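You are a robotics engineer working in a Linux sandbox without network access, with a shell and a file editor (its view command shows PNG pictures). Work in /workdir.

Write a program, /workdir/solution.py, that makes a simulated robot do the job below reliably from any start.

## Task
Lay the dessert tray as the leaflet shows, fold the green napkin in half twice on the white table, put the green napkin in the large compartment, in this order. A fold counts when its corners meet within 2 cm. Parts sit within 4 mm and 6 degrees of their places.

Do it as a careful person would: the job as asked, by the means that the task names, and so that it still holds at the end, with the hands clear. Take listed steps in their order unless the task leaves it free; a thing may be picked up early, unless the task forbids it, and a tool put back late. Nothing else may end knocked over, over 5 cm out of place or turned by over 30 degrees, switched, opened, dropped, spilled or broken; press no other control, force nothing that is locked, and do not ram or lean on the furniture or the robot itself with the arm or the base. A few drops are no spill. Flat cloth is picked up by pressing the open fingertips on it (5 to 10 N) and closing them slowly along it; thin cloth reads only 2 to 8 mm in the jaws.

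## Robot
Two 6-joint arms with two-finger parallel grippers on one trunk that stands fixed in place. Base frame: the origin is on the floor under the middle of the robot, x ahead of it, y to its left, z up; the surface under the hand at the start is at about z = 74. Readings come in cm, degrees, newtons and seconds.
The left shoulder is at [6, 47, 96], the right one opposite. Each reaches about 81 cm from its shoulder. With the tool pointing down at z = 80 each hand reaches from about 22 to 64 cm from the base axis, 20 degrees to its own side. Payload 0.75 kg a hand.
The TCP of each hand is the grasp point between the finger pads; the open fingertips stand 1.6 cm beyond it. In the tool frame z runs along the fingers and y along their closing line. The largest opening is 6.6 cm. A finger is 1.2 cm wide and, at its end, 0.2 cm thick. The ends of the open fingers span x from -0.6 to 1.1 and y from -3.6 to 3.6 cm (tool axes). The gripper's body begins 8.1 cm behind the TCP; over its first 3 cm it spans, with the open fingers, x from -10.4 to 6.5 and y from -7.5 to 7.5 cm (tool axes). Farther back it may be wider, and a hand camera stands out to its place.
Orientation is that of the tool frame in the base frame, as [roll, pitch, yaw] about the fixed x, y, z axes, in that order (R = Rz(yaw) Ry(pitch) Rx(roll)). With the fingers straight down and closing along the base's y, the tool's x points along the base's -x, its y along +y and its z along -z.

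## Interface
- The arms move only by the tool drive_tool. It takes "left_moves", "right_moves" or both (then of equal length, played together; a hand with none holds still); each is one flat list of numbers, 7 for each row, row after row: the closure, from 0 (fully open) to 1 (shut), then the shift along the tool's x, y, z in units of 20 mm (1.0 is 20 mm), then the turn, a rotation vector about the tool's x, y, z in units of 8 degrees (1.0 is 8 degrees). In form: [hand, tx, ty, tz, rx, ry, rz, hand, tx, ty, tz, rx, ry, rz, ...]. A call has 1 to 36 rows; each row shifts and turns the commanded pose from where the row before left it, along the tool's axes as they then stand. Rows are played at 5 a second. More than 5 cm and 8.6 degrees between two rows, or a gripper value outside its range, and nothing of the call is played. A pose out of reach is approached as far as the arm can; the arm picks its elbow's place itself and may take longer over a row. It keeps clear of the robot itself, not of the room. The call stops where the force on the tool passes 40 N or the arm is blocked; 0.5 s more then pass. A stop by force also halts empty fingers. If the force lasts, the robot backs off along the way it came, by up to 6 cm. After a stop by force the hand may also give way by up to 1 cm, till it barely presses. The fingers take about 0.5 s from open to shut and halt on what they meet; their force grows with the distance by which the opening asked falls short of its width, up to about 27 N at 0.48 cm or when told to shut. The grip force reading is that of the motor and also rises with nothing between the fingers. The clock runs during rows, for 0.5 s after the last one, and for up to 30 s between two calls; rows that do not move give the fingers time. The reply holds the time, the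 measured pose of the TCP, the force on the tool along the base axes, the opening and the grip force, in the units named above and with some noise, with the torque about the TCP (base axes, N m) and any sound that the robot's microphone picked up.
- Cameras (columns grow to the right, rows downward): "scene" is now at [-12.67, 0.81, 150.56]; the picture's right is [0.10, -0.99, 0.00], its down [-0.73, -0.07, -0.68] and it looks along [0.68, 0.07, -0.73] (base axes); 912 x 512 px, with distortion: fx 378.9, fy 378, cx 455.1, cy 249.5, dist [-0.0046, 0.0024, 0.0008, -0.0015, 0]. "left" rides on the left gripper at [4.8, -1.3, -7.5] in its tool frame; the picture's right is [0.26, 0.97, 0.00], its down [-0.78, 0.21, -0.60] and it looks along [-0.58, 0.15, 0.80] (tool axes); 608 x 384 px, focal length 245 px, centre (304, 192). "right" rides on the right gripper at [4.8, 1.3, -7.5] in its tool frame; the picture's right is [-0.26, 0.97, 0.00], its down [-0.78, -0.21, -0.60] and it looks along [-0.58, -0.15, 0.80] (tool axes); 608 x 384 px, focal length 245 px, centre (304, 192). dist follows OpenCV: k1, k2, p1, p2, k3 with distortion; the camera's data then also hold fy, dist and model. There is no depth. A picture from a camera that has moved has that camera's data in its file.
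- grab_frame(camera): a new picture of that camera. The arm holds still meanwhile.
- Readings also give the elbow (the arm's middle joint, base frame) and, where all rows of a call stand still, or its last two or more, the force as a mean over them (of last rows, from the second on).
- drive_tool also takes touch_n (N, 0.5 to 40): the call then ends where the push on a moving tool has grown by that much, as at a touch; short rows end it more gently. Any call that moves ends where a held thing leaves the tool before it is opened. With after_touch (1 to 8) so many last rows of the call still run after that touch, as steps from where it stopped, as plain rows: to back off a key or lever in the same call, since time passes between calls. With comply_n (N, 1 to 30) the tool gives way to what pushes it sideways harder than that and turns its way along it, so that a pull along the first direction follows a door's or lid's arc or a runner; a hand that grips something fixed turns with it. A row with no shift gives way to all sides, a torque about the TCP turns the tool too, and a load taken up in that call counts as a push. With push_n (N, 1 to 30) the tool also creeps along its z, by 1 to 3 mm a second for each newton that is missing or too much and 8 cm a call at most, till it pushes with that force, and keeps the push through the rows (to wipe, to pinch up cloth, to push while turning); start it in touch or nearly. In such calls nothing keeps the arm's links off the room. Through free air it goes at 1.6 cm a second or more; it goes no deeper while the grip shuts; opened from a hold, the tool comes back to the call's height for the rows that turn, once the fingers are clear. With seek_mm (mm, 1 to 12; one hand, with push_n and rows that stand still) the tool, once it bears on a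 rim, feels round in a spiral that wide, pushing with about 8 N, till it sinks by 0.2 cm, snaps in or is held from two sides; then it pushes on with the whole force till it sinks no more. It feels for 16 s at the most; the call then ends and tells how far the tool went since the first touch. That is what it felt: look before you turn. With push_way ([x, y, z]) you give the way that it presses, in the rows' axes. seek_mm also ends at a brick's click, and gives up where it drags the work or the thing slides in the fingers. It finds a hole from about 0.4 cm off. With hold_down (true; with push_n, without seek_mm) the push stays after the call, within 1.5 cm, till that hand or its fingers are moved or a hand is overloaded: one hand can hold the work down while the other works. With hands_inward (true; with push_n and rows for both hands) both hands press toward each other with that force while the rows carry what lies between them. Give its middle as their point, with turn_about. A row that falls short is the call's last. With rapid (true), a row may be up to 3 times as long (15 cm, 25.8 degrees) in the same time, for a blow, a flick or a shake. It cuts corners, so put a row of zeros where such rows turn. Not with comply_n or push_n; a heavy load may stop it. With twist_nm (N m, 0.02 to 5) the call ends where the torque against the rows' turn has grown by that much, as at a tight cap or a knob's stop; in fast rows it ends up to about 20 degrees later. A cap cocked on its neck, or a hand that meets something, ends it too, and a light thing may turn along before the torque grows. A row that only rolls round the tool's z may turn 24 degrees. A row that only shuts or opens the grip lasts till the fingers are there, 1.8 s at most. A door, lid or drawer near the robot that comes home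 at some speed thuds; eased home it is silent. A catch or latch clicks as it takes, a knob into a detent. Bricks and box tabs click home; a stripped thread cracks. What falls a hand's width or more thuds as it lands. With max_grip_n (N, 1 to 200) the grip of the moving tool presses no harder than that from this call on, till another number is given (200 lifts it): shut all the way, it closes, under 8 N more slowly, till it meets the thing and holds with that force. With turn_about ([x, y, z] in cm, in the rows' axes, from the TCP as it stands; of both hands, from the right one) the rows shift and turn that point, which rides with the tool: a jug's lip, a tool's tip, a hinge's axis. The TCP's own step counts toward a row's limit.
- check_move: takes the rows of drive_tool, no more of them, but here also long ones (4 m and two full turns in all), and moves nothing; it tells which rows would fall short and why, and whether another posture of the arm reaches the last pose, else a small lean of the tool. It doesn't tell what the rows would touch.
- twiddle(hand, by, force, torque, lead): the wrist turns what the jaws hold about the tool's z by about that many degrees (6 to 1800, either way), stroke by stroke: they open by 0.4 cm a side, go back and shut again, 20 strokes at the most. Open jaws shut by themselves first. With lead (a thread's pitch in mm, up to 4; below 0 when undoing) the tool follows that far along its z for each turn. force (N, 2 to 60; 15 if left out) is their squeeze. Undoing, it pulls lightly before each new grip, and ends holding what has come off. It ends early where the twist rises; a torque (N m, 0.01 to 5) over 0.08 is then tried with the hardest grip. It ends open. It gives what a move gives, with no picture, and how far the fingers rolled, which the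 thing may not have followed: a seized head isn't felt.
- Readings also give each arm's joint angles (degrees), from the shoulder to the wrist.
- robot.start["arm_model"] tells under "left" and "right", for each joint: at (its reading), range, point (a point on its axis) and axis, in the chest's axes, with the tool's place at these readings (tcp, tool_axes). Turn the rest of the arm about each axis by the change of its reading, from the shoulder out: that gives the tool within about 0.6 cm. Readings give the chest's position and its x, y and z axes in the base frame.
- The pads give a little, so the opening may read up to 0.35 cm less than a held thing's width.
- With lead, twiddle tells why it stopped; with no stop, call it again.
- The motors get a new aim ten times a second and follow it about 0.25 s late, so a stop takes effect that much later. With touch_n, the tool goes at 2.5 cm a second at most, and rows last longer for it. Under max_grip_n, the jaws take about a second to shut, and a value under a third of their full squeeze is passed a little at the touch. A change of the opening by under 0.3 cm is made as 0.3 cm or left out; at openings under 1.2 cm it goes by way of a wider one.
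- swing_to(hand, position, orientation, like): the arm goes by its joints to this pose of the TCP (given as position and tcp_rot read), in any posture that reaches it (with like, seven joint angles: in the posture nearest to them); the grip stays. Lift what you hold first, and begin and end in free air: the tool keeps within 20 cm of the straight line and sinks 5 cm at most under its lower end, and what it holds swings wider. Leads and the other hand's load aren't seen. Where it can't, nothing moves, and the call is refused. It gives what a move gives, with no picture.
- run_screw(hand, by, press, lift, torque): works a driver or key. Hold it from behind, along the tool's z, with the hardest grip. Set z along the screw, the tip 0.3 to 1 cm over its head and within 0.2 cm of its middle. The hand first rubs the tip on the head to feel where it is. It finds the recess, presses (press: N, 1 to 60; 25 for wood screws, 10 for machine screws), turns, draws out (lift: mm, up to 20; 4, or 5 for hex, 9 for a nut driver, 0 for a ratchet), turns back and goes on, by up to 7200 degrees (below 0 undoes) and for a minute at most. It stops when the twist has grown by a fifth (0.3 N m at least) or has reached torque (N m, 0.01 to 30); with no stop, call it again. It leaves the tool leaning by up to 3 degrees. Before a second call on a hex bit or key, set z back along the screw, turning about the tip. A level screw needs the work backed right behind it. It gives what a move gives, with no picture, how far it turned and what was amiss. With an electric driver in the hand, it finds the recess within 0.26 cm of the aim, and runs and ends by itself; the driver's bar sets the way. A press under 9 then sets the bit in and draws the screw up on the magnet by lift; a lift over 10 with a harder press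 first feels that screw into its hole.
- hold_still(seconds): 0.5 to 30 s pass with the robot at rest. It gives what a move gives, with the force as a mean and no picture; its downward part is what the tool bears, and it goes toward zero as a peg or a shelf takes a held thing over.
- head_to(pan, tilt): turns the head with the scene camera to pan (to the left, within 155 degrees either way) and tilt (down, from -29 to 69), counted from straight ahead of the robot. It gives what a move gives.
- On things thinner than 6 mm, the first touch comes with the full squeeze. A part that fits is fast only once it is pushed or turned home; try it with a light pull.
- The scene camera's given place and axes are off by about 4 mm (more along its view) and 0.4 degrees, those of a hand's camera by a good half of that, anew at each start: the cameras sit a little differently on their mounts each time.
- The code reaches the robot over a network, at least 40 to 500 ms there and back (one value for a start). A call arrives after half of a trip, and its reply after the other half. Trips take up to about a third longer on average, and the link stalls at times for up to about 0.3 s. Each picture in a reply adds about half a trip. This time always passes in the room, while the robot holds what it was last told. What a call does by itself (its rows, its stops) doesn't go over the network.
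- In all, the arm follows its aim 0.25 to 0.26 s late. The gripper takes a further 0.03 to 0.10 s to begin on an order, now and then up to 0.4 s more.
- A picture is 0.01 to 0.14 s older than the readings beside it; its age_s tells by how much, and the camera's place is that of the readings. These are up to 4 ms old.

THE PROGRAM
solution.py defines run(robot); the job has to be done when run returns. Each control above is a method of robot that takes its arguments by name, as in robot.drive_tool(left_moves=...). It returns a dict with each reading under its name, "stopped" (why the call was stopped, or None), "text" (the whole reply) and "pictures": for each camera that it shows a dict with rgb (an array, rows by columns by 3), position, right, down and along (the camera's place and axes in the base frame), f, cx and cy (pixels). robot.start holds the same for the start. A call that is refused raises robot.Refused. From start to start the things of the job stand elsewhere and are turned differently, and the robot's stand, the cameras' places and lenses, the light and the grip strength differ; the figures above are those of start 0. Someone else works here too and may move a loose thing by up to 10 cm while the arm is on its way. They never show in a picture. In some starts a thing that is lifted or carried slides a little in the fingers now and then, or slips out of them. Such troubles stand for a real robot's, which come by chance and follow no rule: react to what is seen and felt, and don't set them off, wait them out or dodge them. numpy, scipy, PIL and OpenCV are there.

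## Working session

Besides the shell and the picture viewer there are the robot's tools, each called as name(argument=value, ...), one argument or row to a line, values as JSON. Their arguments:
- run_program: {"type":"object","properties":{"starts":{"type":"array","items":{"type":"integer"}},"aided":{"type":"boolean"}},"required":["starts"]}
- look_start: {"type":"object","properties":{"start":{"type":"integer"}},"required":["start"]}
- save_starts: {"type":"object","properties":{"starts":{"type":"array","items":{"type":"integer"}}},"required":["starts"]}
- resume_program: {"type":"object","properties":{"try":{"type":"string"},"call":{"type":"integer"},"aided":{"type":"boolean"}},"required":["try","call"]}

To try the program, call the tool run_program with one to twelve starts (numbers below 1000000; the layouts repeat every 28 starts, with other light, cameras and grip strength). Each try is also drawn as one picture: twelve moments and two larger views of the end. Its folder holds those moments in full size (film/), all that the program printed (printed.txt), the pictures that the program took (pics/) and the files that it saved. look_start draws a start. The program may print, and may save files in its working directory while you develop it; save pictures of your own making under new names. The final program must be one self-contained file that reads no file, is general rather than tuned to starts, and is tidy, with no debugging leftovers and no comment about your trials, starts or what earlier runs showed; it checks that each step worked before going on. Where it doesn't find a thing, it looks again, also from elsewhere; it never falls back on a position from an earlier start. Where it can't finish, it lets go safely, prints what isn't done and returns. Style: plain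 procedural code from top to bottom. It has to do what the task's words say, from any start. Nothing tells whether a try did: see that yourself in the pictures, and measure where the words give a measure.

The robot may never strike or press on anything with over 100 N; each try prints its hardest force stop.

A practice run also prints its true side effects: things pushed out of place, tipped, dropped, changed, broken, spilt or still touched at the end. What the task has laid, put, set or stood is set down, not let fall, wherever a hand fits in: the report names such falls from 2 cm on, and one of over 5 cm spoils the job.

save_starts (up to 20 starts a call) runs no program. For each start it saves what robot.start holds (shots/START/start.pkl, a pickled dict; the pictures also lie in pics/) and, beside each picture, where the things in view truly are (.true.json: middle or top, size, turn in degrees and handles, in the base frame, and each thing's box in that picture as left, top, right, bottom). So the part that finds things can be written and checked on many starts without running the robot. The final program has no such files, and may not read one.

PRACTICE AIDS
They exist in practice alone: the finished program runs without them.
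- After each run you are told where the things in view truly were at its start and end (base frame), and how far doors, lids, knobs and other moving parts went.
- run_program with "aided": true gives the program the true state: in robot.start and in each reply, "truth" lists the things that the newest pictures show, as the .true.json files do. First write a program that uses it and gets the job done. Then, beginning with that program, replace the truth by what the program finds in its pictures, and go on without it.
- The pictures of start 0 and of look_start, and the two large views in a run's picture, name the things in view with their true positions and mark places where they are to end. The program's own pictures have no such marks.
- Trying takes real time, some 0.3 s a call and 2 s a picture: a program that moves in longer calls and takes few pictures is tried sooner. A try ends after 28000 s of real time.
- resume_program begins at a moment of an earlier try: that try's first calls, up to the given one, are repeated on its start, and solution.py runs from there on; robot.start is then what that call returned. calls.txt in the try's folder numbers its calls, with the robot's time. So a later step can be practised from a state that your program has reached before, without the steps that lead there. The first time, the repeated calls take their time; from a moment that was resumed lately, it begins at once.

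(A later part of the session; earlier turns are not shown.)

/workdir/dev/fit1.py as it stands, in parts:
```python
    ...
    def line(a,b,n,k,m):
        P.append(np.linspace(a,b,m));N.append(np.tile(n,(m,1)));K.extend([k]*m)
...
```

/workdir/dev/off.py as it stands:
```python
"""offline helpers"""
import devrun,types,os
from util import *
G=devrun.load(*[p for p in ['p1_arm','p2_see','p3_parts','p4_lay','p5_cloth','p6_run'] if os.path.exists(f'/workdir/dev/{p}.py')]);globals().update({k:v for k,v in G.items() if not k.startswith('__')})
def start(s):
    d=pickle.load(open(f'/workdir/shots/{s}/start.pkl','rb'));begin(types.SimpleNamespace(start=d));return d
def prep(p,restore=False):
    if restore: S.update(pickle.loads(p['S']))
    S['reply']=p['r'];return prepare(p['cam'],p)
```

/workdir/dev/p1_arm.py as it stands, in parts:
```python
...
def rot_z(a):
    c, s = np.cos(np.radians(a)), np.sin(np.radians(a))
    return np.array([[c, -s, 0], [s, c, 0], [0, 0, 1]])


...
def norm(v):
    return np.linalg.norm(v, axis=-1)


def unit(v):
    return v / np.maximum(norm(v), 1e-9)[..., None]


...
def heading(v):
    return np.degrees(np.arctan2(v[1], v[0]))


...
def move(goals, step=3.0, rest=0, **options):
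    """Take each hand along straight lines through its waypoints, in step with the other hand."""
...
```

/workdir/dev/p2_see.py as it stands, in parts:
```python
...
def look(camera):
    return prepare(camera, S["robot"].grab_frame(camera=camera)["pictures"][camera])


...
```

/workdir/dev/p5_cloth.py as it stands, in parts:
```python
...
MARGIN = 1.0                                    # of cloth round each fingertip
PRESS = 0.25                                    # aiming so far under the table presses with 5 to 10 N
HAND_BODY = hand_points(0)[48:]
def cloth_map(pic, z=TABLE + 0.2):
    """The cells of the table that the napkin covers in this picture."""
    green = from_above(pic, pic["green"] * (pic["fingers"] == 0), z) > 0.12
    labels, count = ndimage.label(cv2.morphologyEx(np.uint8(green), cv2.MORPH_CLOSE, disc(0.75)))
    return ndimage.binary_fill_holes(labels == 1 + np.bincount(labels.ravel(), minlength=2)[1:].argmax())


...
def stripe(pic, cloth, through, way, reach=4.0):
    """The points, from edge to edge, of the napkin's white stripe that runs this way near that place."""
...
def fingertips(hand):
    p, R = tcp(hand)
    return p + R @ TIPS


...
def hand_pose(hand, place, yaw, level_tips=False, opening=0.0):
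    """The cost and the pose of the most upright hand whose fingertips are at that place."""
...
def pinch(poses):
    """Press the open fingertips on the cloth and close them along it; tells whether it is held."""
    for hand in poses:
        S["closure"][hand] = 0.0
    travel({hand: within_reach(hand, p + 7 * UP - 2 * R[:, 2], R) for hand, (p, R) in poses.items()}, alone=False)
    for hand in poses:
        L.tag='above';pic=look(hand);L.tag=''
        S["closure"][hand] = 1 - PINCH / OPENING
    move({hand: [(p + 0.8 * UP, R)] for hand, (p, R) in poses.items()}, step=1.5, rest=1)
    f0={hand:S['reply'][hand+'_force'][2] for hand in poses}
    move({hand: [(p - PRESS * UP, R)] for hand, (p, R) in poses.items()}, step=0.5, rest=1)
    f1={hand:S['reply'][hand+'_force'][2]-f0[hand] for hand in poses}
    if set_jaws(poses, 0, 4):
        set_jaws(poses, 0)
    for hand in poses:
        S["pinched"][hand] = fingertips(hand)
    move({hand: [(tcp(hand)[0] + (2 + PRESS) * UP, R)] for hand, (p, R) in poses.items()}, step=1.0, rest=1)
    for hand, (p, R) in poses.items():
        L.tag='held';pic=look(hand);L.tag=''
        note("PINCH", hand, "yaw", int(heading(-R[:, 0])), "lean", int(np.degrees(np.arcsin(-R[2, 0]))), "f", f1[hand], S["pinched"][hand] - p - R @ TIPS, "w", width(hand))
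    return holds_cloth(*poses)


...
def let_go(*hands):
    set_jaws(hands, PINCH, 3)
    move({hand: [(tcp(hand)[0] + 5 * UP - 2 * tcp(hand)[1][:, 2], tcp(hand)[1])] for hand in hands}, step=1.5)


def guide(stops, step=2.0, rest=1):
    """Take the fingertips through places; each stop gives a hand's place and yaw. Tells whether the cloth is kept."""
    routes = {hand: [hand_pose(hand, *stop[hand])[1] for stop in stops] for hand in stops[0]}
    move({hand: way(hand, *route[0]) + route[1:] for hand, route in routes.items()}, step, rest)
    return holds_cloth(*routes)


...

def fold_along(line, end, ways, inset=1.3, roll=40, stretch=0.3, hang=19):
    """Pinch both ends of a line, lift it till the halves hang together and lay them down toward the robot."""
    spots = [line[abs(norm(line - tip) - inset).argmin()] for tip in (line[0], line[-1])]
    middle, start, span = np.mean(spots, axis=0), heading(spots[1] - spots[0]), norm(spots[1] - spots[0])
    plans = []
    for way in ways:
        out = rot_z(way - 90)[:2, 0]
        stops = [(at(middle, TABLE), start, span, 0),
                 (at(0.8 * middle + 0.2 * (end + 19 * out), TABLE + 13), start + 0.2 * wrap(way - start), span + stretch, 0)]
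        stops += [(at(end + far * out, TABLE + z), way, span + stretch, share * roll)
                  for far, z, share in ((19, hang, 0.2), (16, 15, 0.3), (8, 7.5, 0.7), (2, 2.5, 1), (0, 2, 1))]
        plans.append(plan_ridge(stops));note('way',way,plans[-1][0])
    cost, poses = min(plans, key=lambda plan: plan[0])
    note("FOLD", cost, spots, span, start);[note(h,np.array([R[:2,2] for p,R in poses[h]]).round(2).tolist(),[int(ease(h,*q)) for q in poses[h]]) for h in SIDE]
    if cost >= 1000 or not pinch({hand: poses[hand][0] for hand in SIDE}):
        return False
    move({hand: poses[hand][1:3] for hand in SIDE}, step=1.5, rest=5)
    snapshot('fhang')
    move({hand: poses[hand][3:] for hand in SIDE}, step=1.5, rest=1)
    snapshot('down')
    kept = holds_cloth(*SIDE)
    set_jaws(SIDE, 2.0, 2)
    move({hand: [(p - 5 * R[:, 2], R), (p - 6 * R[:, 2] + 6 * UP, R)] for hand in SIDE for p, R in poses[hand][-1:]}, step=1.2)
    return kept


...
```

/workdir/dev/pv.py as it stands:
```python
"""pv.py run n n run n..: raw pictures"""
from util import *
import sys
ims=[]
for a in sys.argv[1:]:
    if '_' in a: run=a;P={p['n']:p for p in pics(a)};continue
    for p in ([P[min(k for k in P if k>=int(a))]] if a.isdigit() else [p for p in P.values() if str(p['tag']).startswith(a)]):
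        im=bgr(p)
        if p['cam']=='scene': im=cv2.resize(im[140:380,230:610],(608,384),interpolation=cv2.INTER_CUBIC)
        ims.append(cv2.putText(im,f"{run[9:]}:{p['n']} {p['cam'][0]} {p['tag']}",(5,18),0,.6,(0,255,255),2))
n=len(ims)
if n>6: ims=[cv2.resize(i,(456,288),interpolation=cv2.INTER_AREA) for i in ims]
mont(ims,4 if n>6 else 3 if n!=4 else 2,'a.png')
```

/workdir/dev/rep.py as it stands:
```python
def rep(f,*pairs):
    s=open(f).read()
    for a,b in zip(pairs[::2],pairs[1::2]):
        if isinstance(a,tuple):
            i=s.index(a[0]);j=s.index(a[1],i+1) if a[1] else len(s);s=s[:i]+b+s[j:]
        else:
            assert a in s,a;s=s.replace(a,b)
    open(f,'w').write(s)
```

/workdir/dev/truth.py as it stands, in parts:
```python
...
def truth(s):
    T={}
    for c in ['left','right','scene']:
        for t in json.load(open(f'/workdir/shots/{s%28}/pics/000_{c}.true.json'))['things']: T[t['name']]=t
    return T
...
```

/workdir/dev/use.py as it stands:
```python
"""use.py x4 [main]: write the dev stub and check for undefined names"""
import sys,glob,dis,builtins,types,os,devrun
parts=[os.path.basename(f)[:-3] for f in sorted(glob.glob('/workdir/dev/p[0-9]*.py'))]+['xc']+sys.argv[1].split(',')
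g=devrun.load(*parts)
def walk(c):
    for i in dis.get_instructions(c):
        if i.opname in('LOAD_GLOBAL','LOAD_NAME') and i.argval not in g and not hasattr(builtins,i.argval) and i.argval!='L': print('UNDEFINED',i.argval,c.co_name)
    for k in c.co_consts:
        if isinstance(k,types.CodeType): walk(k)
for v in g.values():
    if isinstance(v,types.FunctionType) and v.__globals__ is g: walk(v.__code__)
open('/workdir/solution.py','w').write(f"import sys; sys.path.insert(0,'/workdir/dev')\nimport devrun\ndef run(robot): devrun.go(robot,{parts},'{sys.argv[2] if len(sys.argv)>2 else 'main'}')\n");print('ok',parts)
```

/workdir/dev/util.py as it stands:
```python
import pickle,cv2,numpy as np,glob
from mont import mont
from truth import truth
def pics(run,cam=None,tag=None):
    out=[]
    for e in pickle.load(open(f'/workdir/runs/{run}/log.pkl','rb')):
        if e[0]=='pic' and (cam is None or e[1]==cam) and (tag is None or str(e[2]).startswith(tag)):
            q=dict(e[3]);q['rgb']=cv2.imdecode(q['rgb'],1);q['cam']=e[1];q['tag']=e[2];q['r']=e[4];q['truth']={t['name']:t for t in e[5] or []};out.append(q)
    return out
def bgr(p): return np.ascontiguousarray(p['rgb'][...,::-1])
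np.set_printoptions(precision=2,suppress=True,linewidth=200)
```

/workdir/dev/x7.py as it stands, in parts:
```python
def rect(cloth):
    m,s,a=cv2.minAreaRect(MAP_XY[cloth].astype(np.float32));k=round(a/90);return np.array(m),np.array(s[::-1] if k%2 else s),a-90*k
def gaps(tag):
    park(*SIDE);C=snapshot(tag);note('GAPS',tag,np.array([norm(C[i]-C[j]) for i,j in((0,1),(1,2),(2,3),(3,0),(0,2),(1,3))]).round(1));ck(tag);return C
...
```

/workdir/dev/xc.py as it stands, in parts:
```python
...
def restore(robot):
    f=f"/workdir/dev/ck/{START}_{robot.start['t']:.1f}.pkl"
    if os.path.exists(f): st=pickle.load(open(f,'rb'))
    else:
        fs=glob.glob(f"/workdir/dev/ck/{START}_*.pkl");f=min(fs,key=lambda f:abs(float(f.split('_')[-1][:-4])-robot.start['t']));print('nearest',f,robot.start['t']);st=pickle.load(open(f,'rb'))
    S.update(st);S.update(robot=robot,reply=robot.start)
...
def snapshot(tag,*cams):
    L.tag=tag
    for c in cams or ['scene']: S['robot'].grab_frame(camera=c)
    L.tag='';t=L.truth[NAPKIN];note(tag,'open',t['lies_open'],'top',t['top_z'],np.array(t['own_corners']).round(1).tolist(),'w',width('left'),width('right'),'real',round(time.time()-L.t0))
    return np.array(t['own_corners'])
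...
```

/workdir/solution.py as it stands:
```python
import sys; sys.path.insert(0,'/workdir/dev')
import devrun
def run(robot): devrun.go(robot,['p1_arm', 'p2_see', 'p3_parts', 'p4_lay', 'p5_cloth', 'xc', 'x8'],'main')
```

resume_program(
  try="020_start3",
  call=99,
  aided=true,
)

```text
start 3: the program ran to its end; ended at 425 s after 93 calls; force stops 0; side effects: none; picture: runs/021_start3/film.png
truly, at the start (base frame, cm): dessert tray middle [44.5, -46.2, 75.0], turned -172.0 degrees; mousse glass middle [37.2, -13.5, 77.2], turned -76.0 degrees; cherry middle [57.5, 0.5, 75.0], turned -68.0 degrees; cream jug middle [52.5, -15.9, 76.5], turned -86.0 degrees; jug lid middle [45.6, -8.8, 75.3], turned -26.0 degrees; macaron middle [54.4, -5.7, 75.0], turned -67.0 degrees; small spoon middle [35.8, -2.4, 74.5], turned 69.0 degrees; green napkin middle [51.3, 13.0, 76.2], its own corners [[56.7, 10.4, 74.1], [50.6, 3.6, 74.6], [45.9, 7.7, 76.0], [56.3, 22.3, 74.1]], 21% lying open; white table top [57.5, -5.0, 74.0], turned -90.0 degrees; large compartment top [45.5, -53.4, 74.5], turned -172.0 degrees
truly, at the end (base frame, cm): dessert tray middle [44.3, -46.0, 75.0], turned -172.0 degrees; mousse glass middle [50.0, -36.6, 77.8], turned -100.0 degrees; cherry middle [47.4, 81.6, 75.0], turned -5.0 degrees; cream jug middle [42.8, -37.8, 77.6], turned -109.0 degrees; jug lid middle [50.0, -30.8, 76.1], turned -50.0 degrees; macaron middle [36.1, -38.6, 75.6], turned -92.0 degrees; small spoon middle [44.3, -30.4, 76.0], turned 37.0 degrees; green napkin middle [47.2, 8.3, 74.6], its own corners [[49.8, -8.3, 74.1], [57.2, -0.7, 74.1], [57.1, 21.0, 74.3], [54.9, 15.9, 74.1]], 46% lying open; white table top [57.5, -5.0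, 74.0], turned -90.0 degrees; large compartment top [45.4, -53.1, 74.5], turned -172.0 degrees
```

```bash
cd /workdir/dev; cut -c1-180 ../runs/021*/out.txt; python pv.py $(basename ../runs/021*) t end
```

```text
7 T press 0.3 open 5.4 steps 4 {} f 7.2 5.8 z 0.31 w 0.51 0.51 Z [0.8 0.1] rel [[2.5, 2.1], [2.0, 1.6]]
16 T press 0.6 open 5.4 steps 4 {} f 3.7 2.6 z 0.31 w 0.22 0.22 Z [2.  0.5] rel [[2.2, 0.5], [1.0, 0.4]]
25 T press 1 open 5.4 steps 4 {} f 9.2 5.3 z 0.28 w 0.41 0.24 Z [1.9 0.1] rel [[2.5, 0.8], [1.1, 0.0]]
34 T press 0.3 open 6.6 steps 16 {} f 3.4 0.8 z 0.36 w 0.27 0.27 Z [1.9 0.1] rel [[3.7, 2.4], [2.1, 0.7]]
43 T press 0.6 open 6.6 steps 16 {} f 8.2 5.4 z 0.37 w 0.3 0.3 Z [1.5 0.1] rel [[3.4, 2.4], [1.8, 0.9]]
52 T press 1 open 6.6 steps 16 {} f 14.6 11.3 z 0.29 w 0.24 0.24 Z [1.  0.1] rel [[3.0, 2.1], [1.1, 0.4]]
61 T press 0.2 open 6.6 steps 12 {'push_n': 6} f 3.1 6.2 z 0.33 w 0.62 0.46 Z [0.6 0.1] rel [[4.2, 1.7], [1.8, -0.2]]
70 T press 1.6 open 6.6 steps 4 {} f 11.6 6.5 z 0.41 w 0.19 0.19 Z [0.4 0.1] rel [[5.7, 11.5], [3.0, 5.3]]
79 T press 0.5 open 6.6 steps 1 {} f 4.1 1.1 z 0.44 w 0.22 0.22 Z [0.2 0.1] rel [[5.5, 8.4], [2.0, 4.2]]
88 T press 0 open 6.6 steps 8 {} f 0.6 -1.3 z 0.69 w 0.16 0.16 Z [0.3 0.1] rel [[4.4, 9.4], [1.4, 4.4]]
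93 end open 0.46 top 77.3 [[49.8, -8.3, 74.1], [57.2, -0.7, 74.1], [57.1, 21.0, 74.3], [54.9, 15.9, 74.1]] w 6.59 1.97 real 625
real 625
```

View /workdir/dev/a.png

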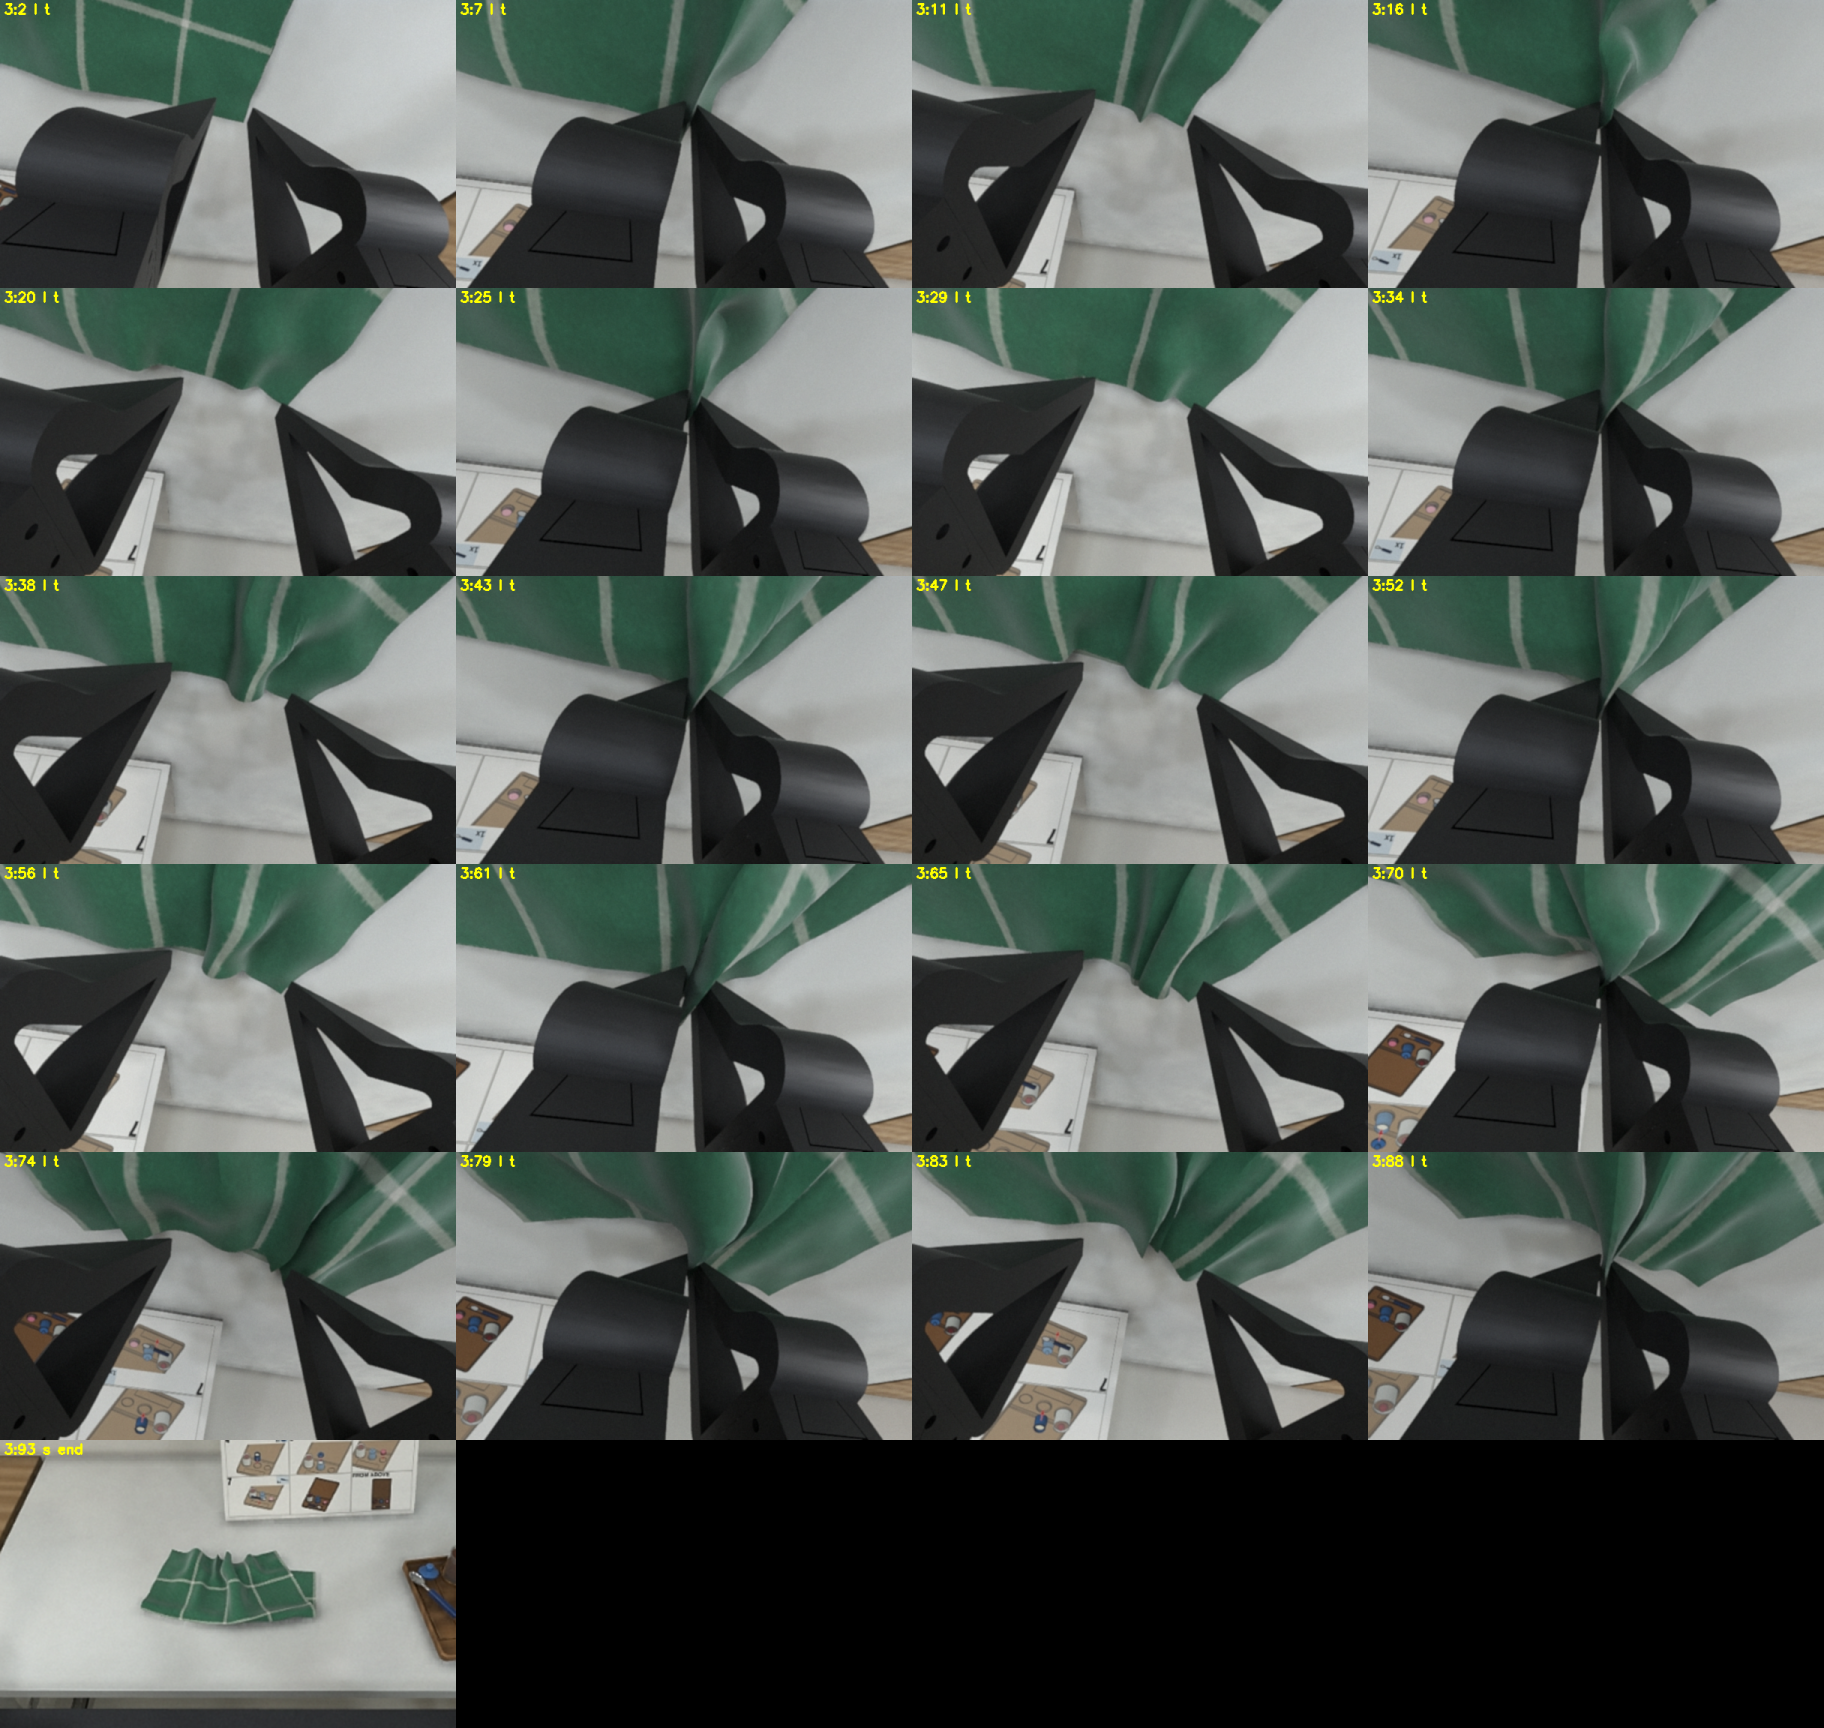

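```bash
cd /workdir/dev; python top.py 020_start3 80 98 020_start19 103 121; python - <<'E'
from off import *
for run in('020_start3','020_start19'):
  for p in pics(run,'scene'):
    if p['tag'] in('fhang','down'):
        S.update(pickle.loads(p['S']));S['reply']=p['r'];print(run,p['n'],p['tag'],fingertips('left'),fingertips('right'))
E
```

```text
020_start3 92 fhang [54.37 18.49 93.31] [ 54.55 -10.93  93.24]
020_start3 94 down [35.89 18.52 76.02] [ 35.38 -10.4   76.69]
020_start19 115 fhang [54.46 18.97 93.  ] [ 54.57 -11.16  92.86]
020_start19 117 down [35.64 19.05 75.98] [ 35.79 -10.74  76.86]
020_start19 134 fhang [54.09 -2.39 93.39] [ 49.19 -13.85  93.52]
020_start19 136 down [36.15  4.87 76.36] [31.66 -6.78 76.37]
```

View /workdir/dev/a.png

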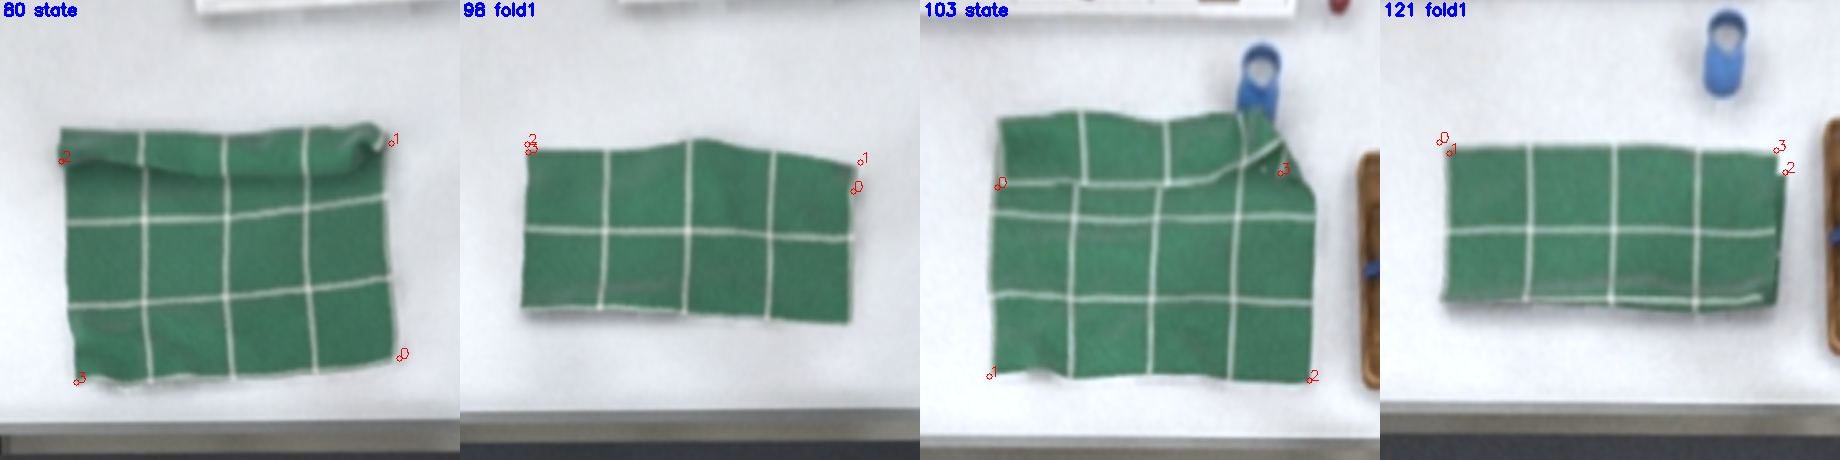

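```bash
cd /workdir/dev; python - <<'E'
from rep import rep
rep('p5_cloth.py','inset=1.3,','insets=(1.5, 1.5),','norm(line - tip) - inset).argmin()] for tip in (line[0], line[-1])]','norm(line - tip) - inset).argmin()] for tip, inset in zip(line[[0, -1]], insets)]',
'((19, hang, 0.2), (16, 15, 0.3), (8, 7.5, 0.7), (2, 2.5, 1), (0, 2, 1))','((21, hang, 0.2), (18, 15.5, 0.4), (12, 13.5, 0.7), (7, 10, 1), (3, 5.5, 1), (0, 2, 1))','hang=19','hang=17.5',
'PRESS = 0.25 ','PRESS = 0.4  ',
'''    f1={hand:S['reply'][hand+'_force'][2]-f0[hand] for hand in poses}
''','''    f1={hand:[S['reply'][hand+'_force'][2]-f0[hand]] for hand in poses}
    light = [hand for hand in poses if f1[hand][0] < 4.5]
    if light:
        move({hand: [(tcp(hand)[0] - 0.3 * UP, tcp(hand)[1])] for hand in light}, rest=1)
    f1={hand:np.array(f1[hand]+[S['reply'][hand+'_force'][2]-f0[hand]]) for hand in poses}
''','''not pinch({hand: poses[hand][0] for hand in SIDE}):
''','''not pinch({hand: poses[hand][0] for hand in SIDE}):
        let_go(*SIDE)
''',";note('way',way,plans[-1][0])","")
E
cat > x8.py <<'E'
def main(robot):
    restore(robot)
    pic=look('scene');cloth=cloth_map(pic);m,s,a=rect(cloth);note('rect',m,s,a)
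    fold_along(stripe(pic,cloth,m,a),np.array([34,1]),[45,52,60],insets=(1.8,3.8))
    C=gaps('fold2')
E
python use.py x7,x8
```

```text
ok ['p1_arm', 'p2_see', 'p3_parts', 'p4_lay', 'p5_cloth', 'xc', 'x7', 'x8']
```

resume_program(
  try="020_start3",
  call=99,
  aided=true,
)

```text
start 3: the program ran to its end; ended at 291 s after 19 calls; force stops 0; side effects: none; picture: runs/022_start3/film.png
truly, at the start (base frame, cm): dessert tray middle [44.5, -46.2, 75.0], turned -172.0 degrees; mousse glass middle [37.2, -13.5, 77.2], turned -76.0 degrees; cherry middle [57.5, 0.5, 75.0], turned -68.0 degrees; cream jug middle [52.5, -15.9, 76.5], turned -86.0 degrees; jug lid middle [45.6, -8.8, 75.3], turned -26.0 degrees; macaron middle [54.4, -5.7, 75.0], turned -67.0 degrees; small spoon middle [35.8, -2.4, 74.5], turned 69.0 degrees; green napkin middle [51.3, 13.0, 76.2], its own corners [[56.7, 10.4, 74.1], [50.6, 3.6, 74.6], [45.9, 7.7, 76.0], [56.3, 22.3, 74.1]], 21% lying open; white table top [57.5, -5.0, 74.0], turned -90.0 degrees; large compartment top [45.5, -53.4, 74.5], turned -172.0 degrees
truly, at the end (base frame, cm): dessert tray middle [44.3, -46.0, 75.0], turned -172.0 degrees; mousse glass middle [50.0, -36.6, 77.8], turned -100.0 degrees; cherry middle [47.4, 81.6, 75.0], turned -5.0 degrees; cream jug middle [42.8, -37.8, 77.6], turned -109.0 degrees; jug lid middle [50.0, -30.8, 76.1], turned -50.0 degrees; macaron middle [36.1, -38.6, 75.6], turned -92.0 degrees; small spoon middle [44.3, -30.4, 76.0], turned 37.0 degrees; green napkin middle [40.3, -1.8, 74.6], its own corners [[51.6, -0.3, 74.1], [52.0, -1.4, 74.1], [49.1, 4.7, 74.1], [50.3, 0.2, 74.1]], 29% lying open; white table top [57.5, -5.0, 74.0],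 turned -90.0 degrees; large compartment top [45.4, -53.1, 74.5], turned -172.0 degrees
```

```bash
cd /workdir/dev; cut -c1-190 ../runs/022*/out.txt; python pv.py $(basename ../runs/022*) held fhang down fold
```

```text
1 rect [43.    3.61] [17.73 33.08] -3.07
1 FOLD 28.95 [array([36.5 ,  3.96]), array([47.41,  3.82])] 10.92 -0.7
1 left [[0.28, -0.0], [0.34, -0.27], [0.66, -0.38], [0.48, -0.44], [0.36, -0.37], [0.36, -0.37], [0.22, -0.29], [0.01, -0.32]] [9, 21, 11, 16, 27, 17, 22, 26]
1 right [[0.74, -0.01], [0.75, 0.03], [0.63, 0.25], [0.63, 0.25], [0.63, 0.25], [0.74, 0.19], [0.63, 0.25], [0.34, 0.27]] [8, 30, 13, 13, 16, 27, 20, 11]
9 PINCH left yaw 0 lean 16 f [7. 7.] [ 0.07 -0.12  0.14] w 0.19
10 PINCH right yaw 0 lean 48 f [4.5 4.5] [ 0.23  0.36 -0.08] w 0.24
12 fhang open 0.08 top 93.2 [[56.8, -4.3, 77.1], [58.9, -4.8, 77.1], [54.5, -0.1, 78.8], [55.3, -3.0, 76.8]] w 0.22 0.24 real 96
14 down open 0.27 top 78.2 [[51.5, -0.3, 74.1], [52.0, -1.4, 74.1], [49.0, 4.7, 74.1], [50.2, 0.2, 74.1]] w 0.19 0.24 real 127
18 fold2 open 0.29 top 77.1 [[51.6, -0.3, 74.1], [52.0, -1.4, 74.1], [49.1, 4.7, 74.1], [50.3, 0.2, 74.1]] w 2.0 1.97 real 148
18 GAPS fold2 [1.2 6.8 4.7 1.4 5.6 2.3]
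19 CHECKPOINT fold2 290.7
real 149
```

View /workdir/dev/a.png

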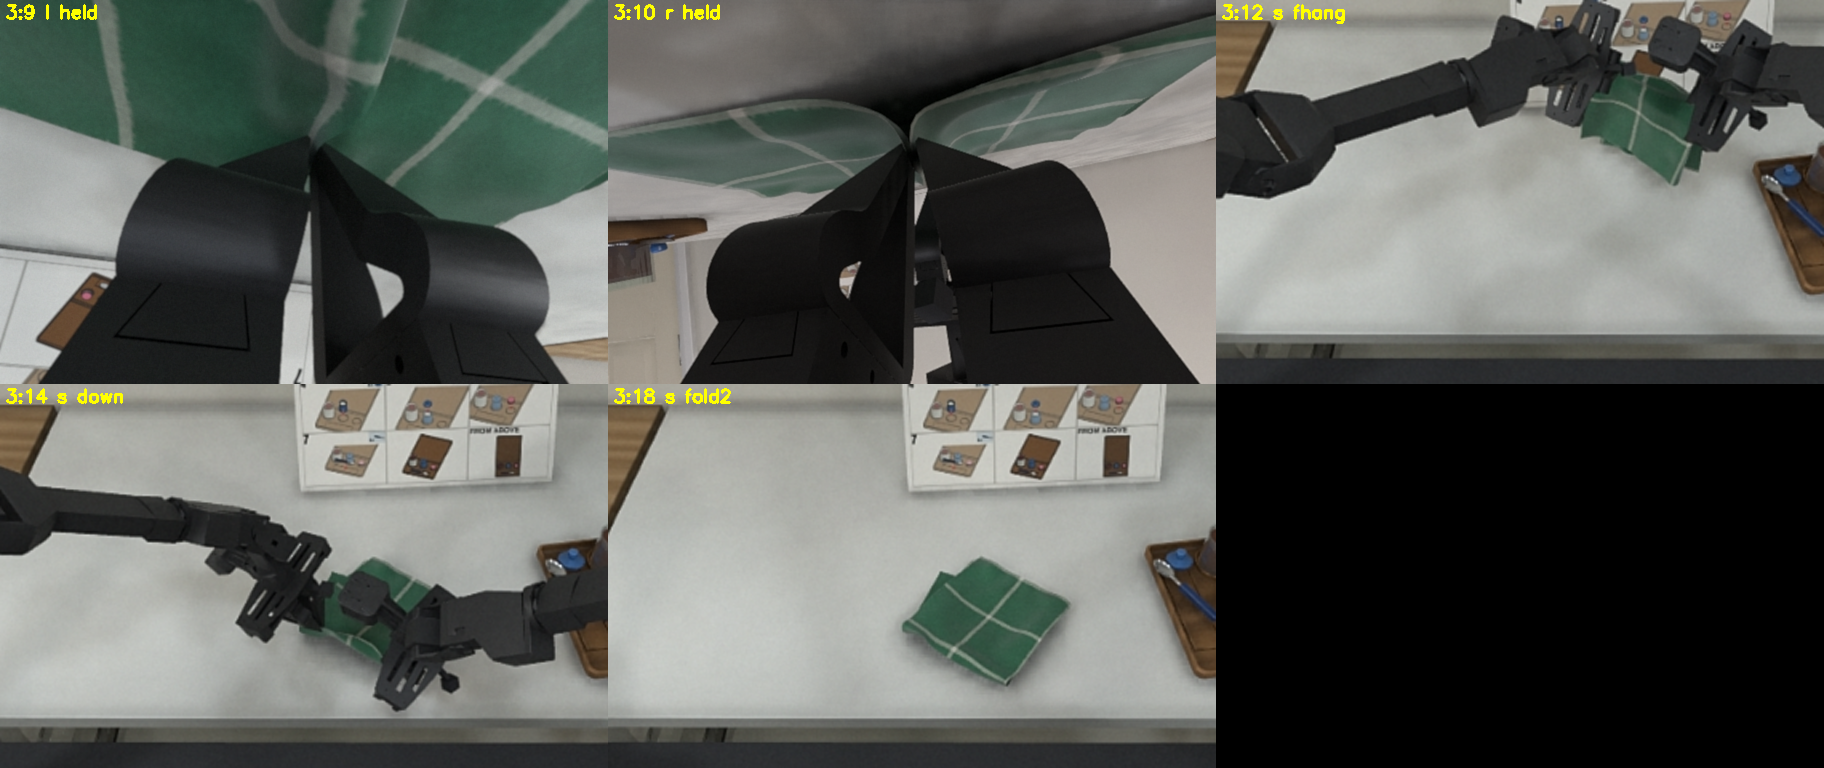

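```bash
cd /workdir/dev; cat > x8.py <<'E'
def carry(spot,yaw,out,goal,way):
    """pinch at spot with yaw; out = heading from the closed to the open corner; lay it with out -> way"""
    if not pinch({'right':hand_pose('right',at(spot,TABLE),yaw,True,OPENING)[1]}): return let_go('right')
    o,w=rot_z(out)[:2,0],rot_z(way)[:2,0];y2=yaw+way-out
    guide([{'right':(at(spot-a*o,TABLE+z),yaw)} for a,z in((1,8),(6,15),(13,22))],1.5,3);snapshot('chang','scene','right')
    guide([{'right':(at(goal-20*w,TABLE+22),y2)}],1.5,4);snapshot('chang')
    guide([{'right':(at(goal-a*w,TABLE+z),y2)} for a,z in((19,19),(13,17),(7,12),(2,6),(0,1.5))],1.5);snapshot('cdown','scene','right')
    let_go('right');gaps('carried')
def main(robot):
    restore(robot)
    pic=look('scene');cloth=cloth_map(pic);m=MAP_XY[cloth].mean(0);K=np.array(L.truth[NAPKIN]['own_corners'])[:,:2].mean(0);out=heading(K-m)
    spot=K-5.5*unit(K-m)
    carry(spot,out+90,out,np.array([33,-12]),-135)
E
python use.py x7,x8; tail -2 ../runs/022_start3/calls.txt
```

```text
ok ['p1_arm', 'p2_see', 'p3_parts', 'p4_lay', 'p5_cloth', 'xc', 'x7', 'x8']
117 289.5 s grab_frame
118 290.7 s hold_still
```

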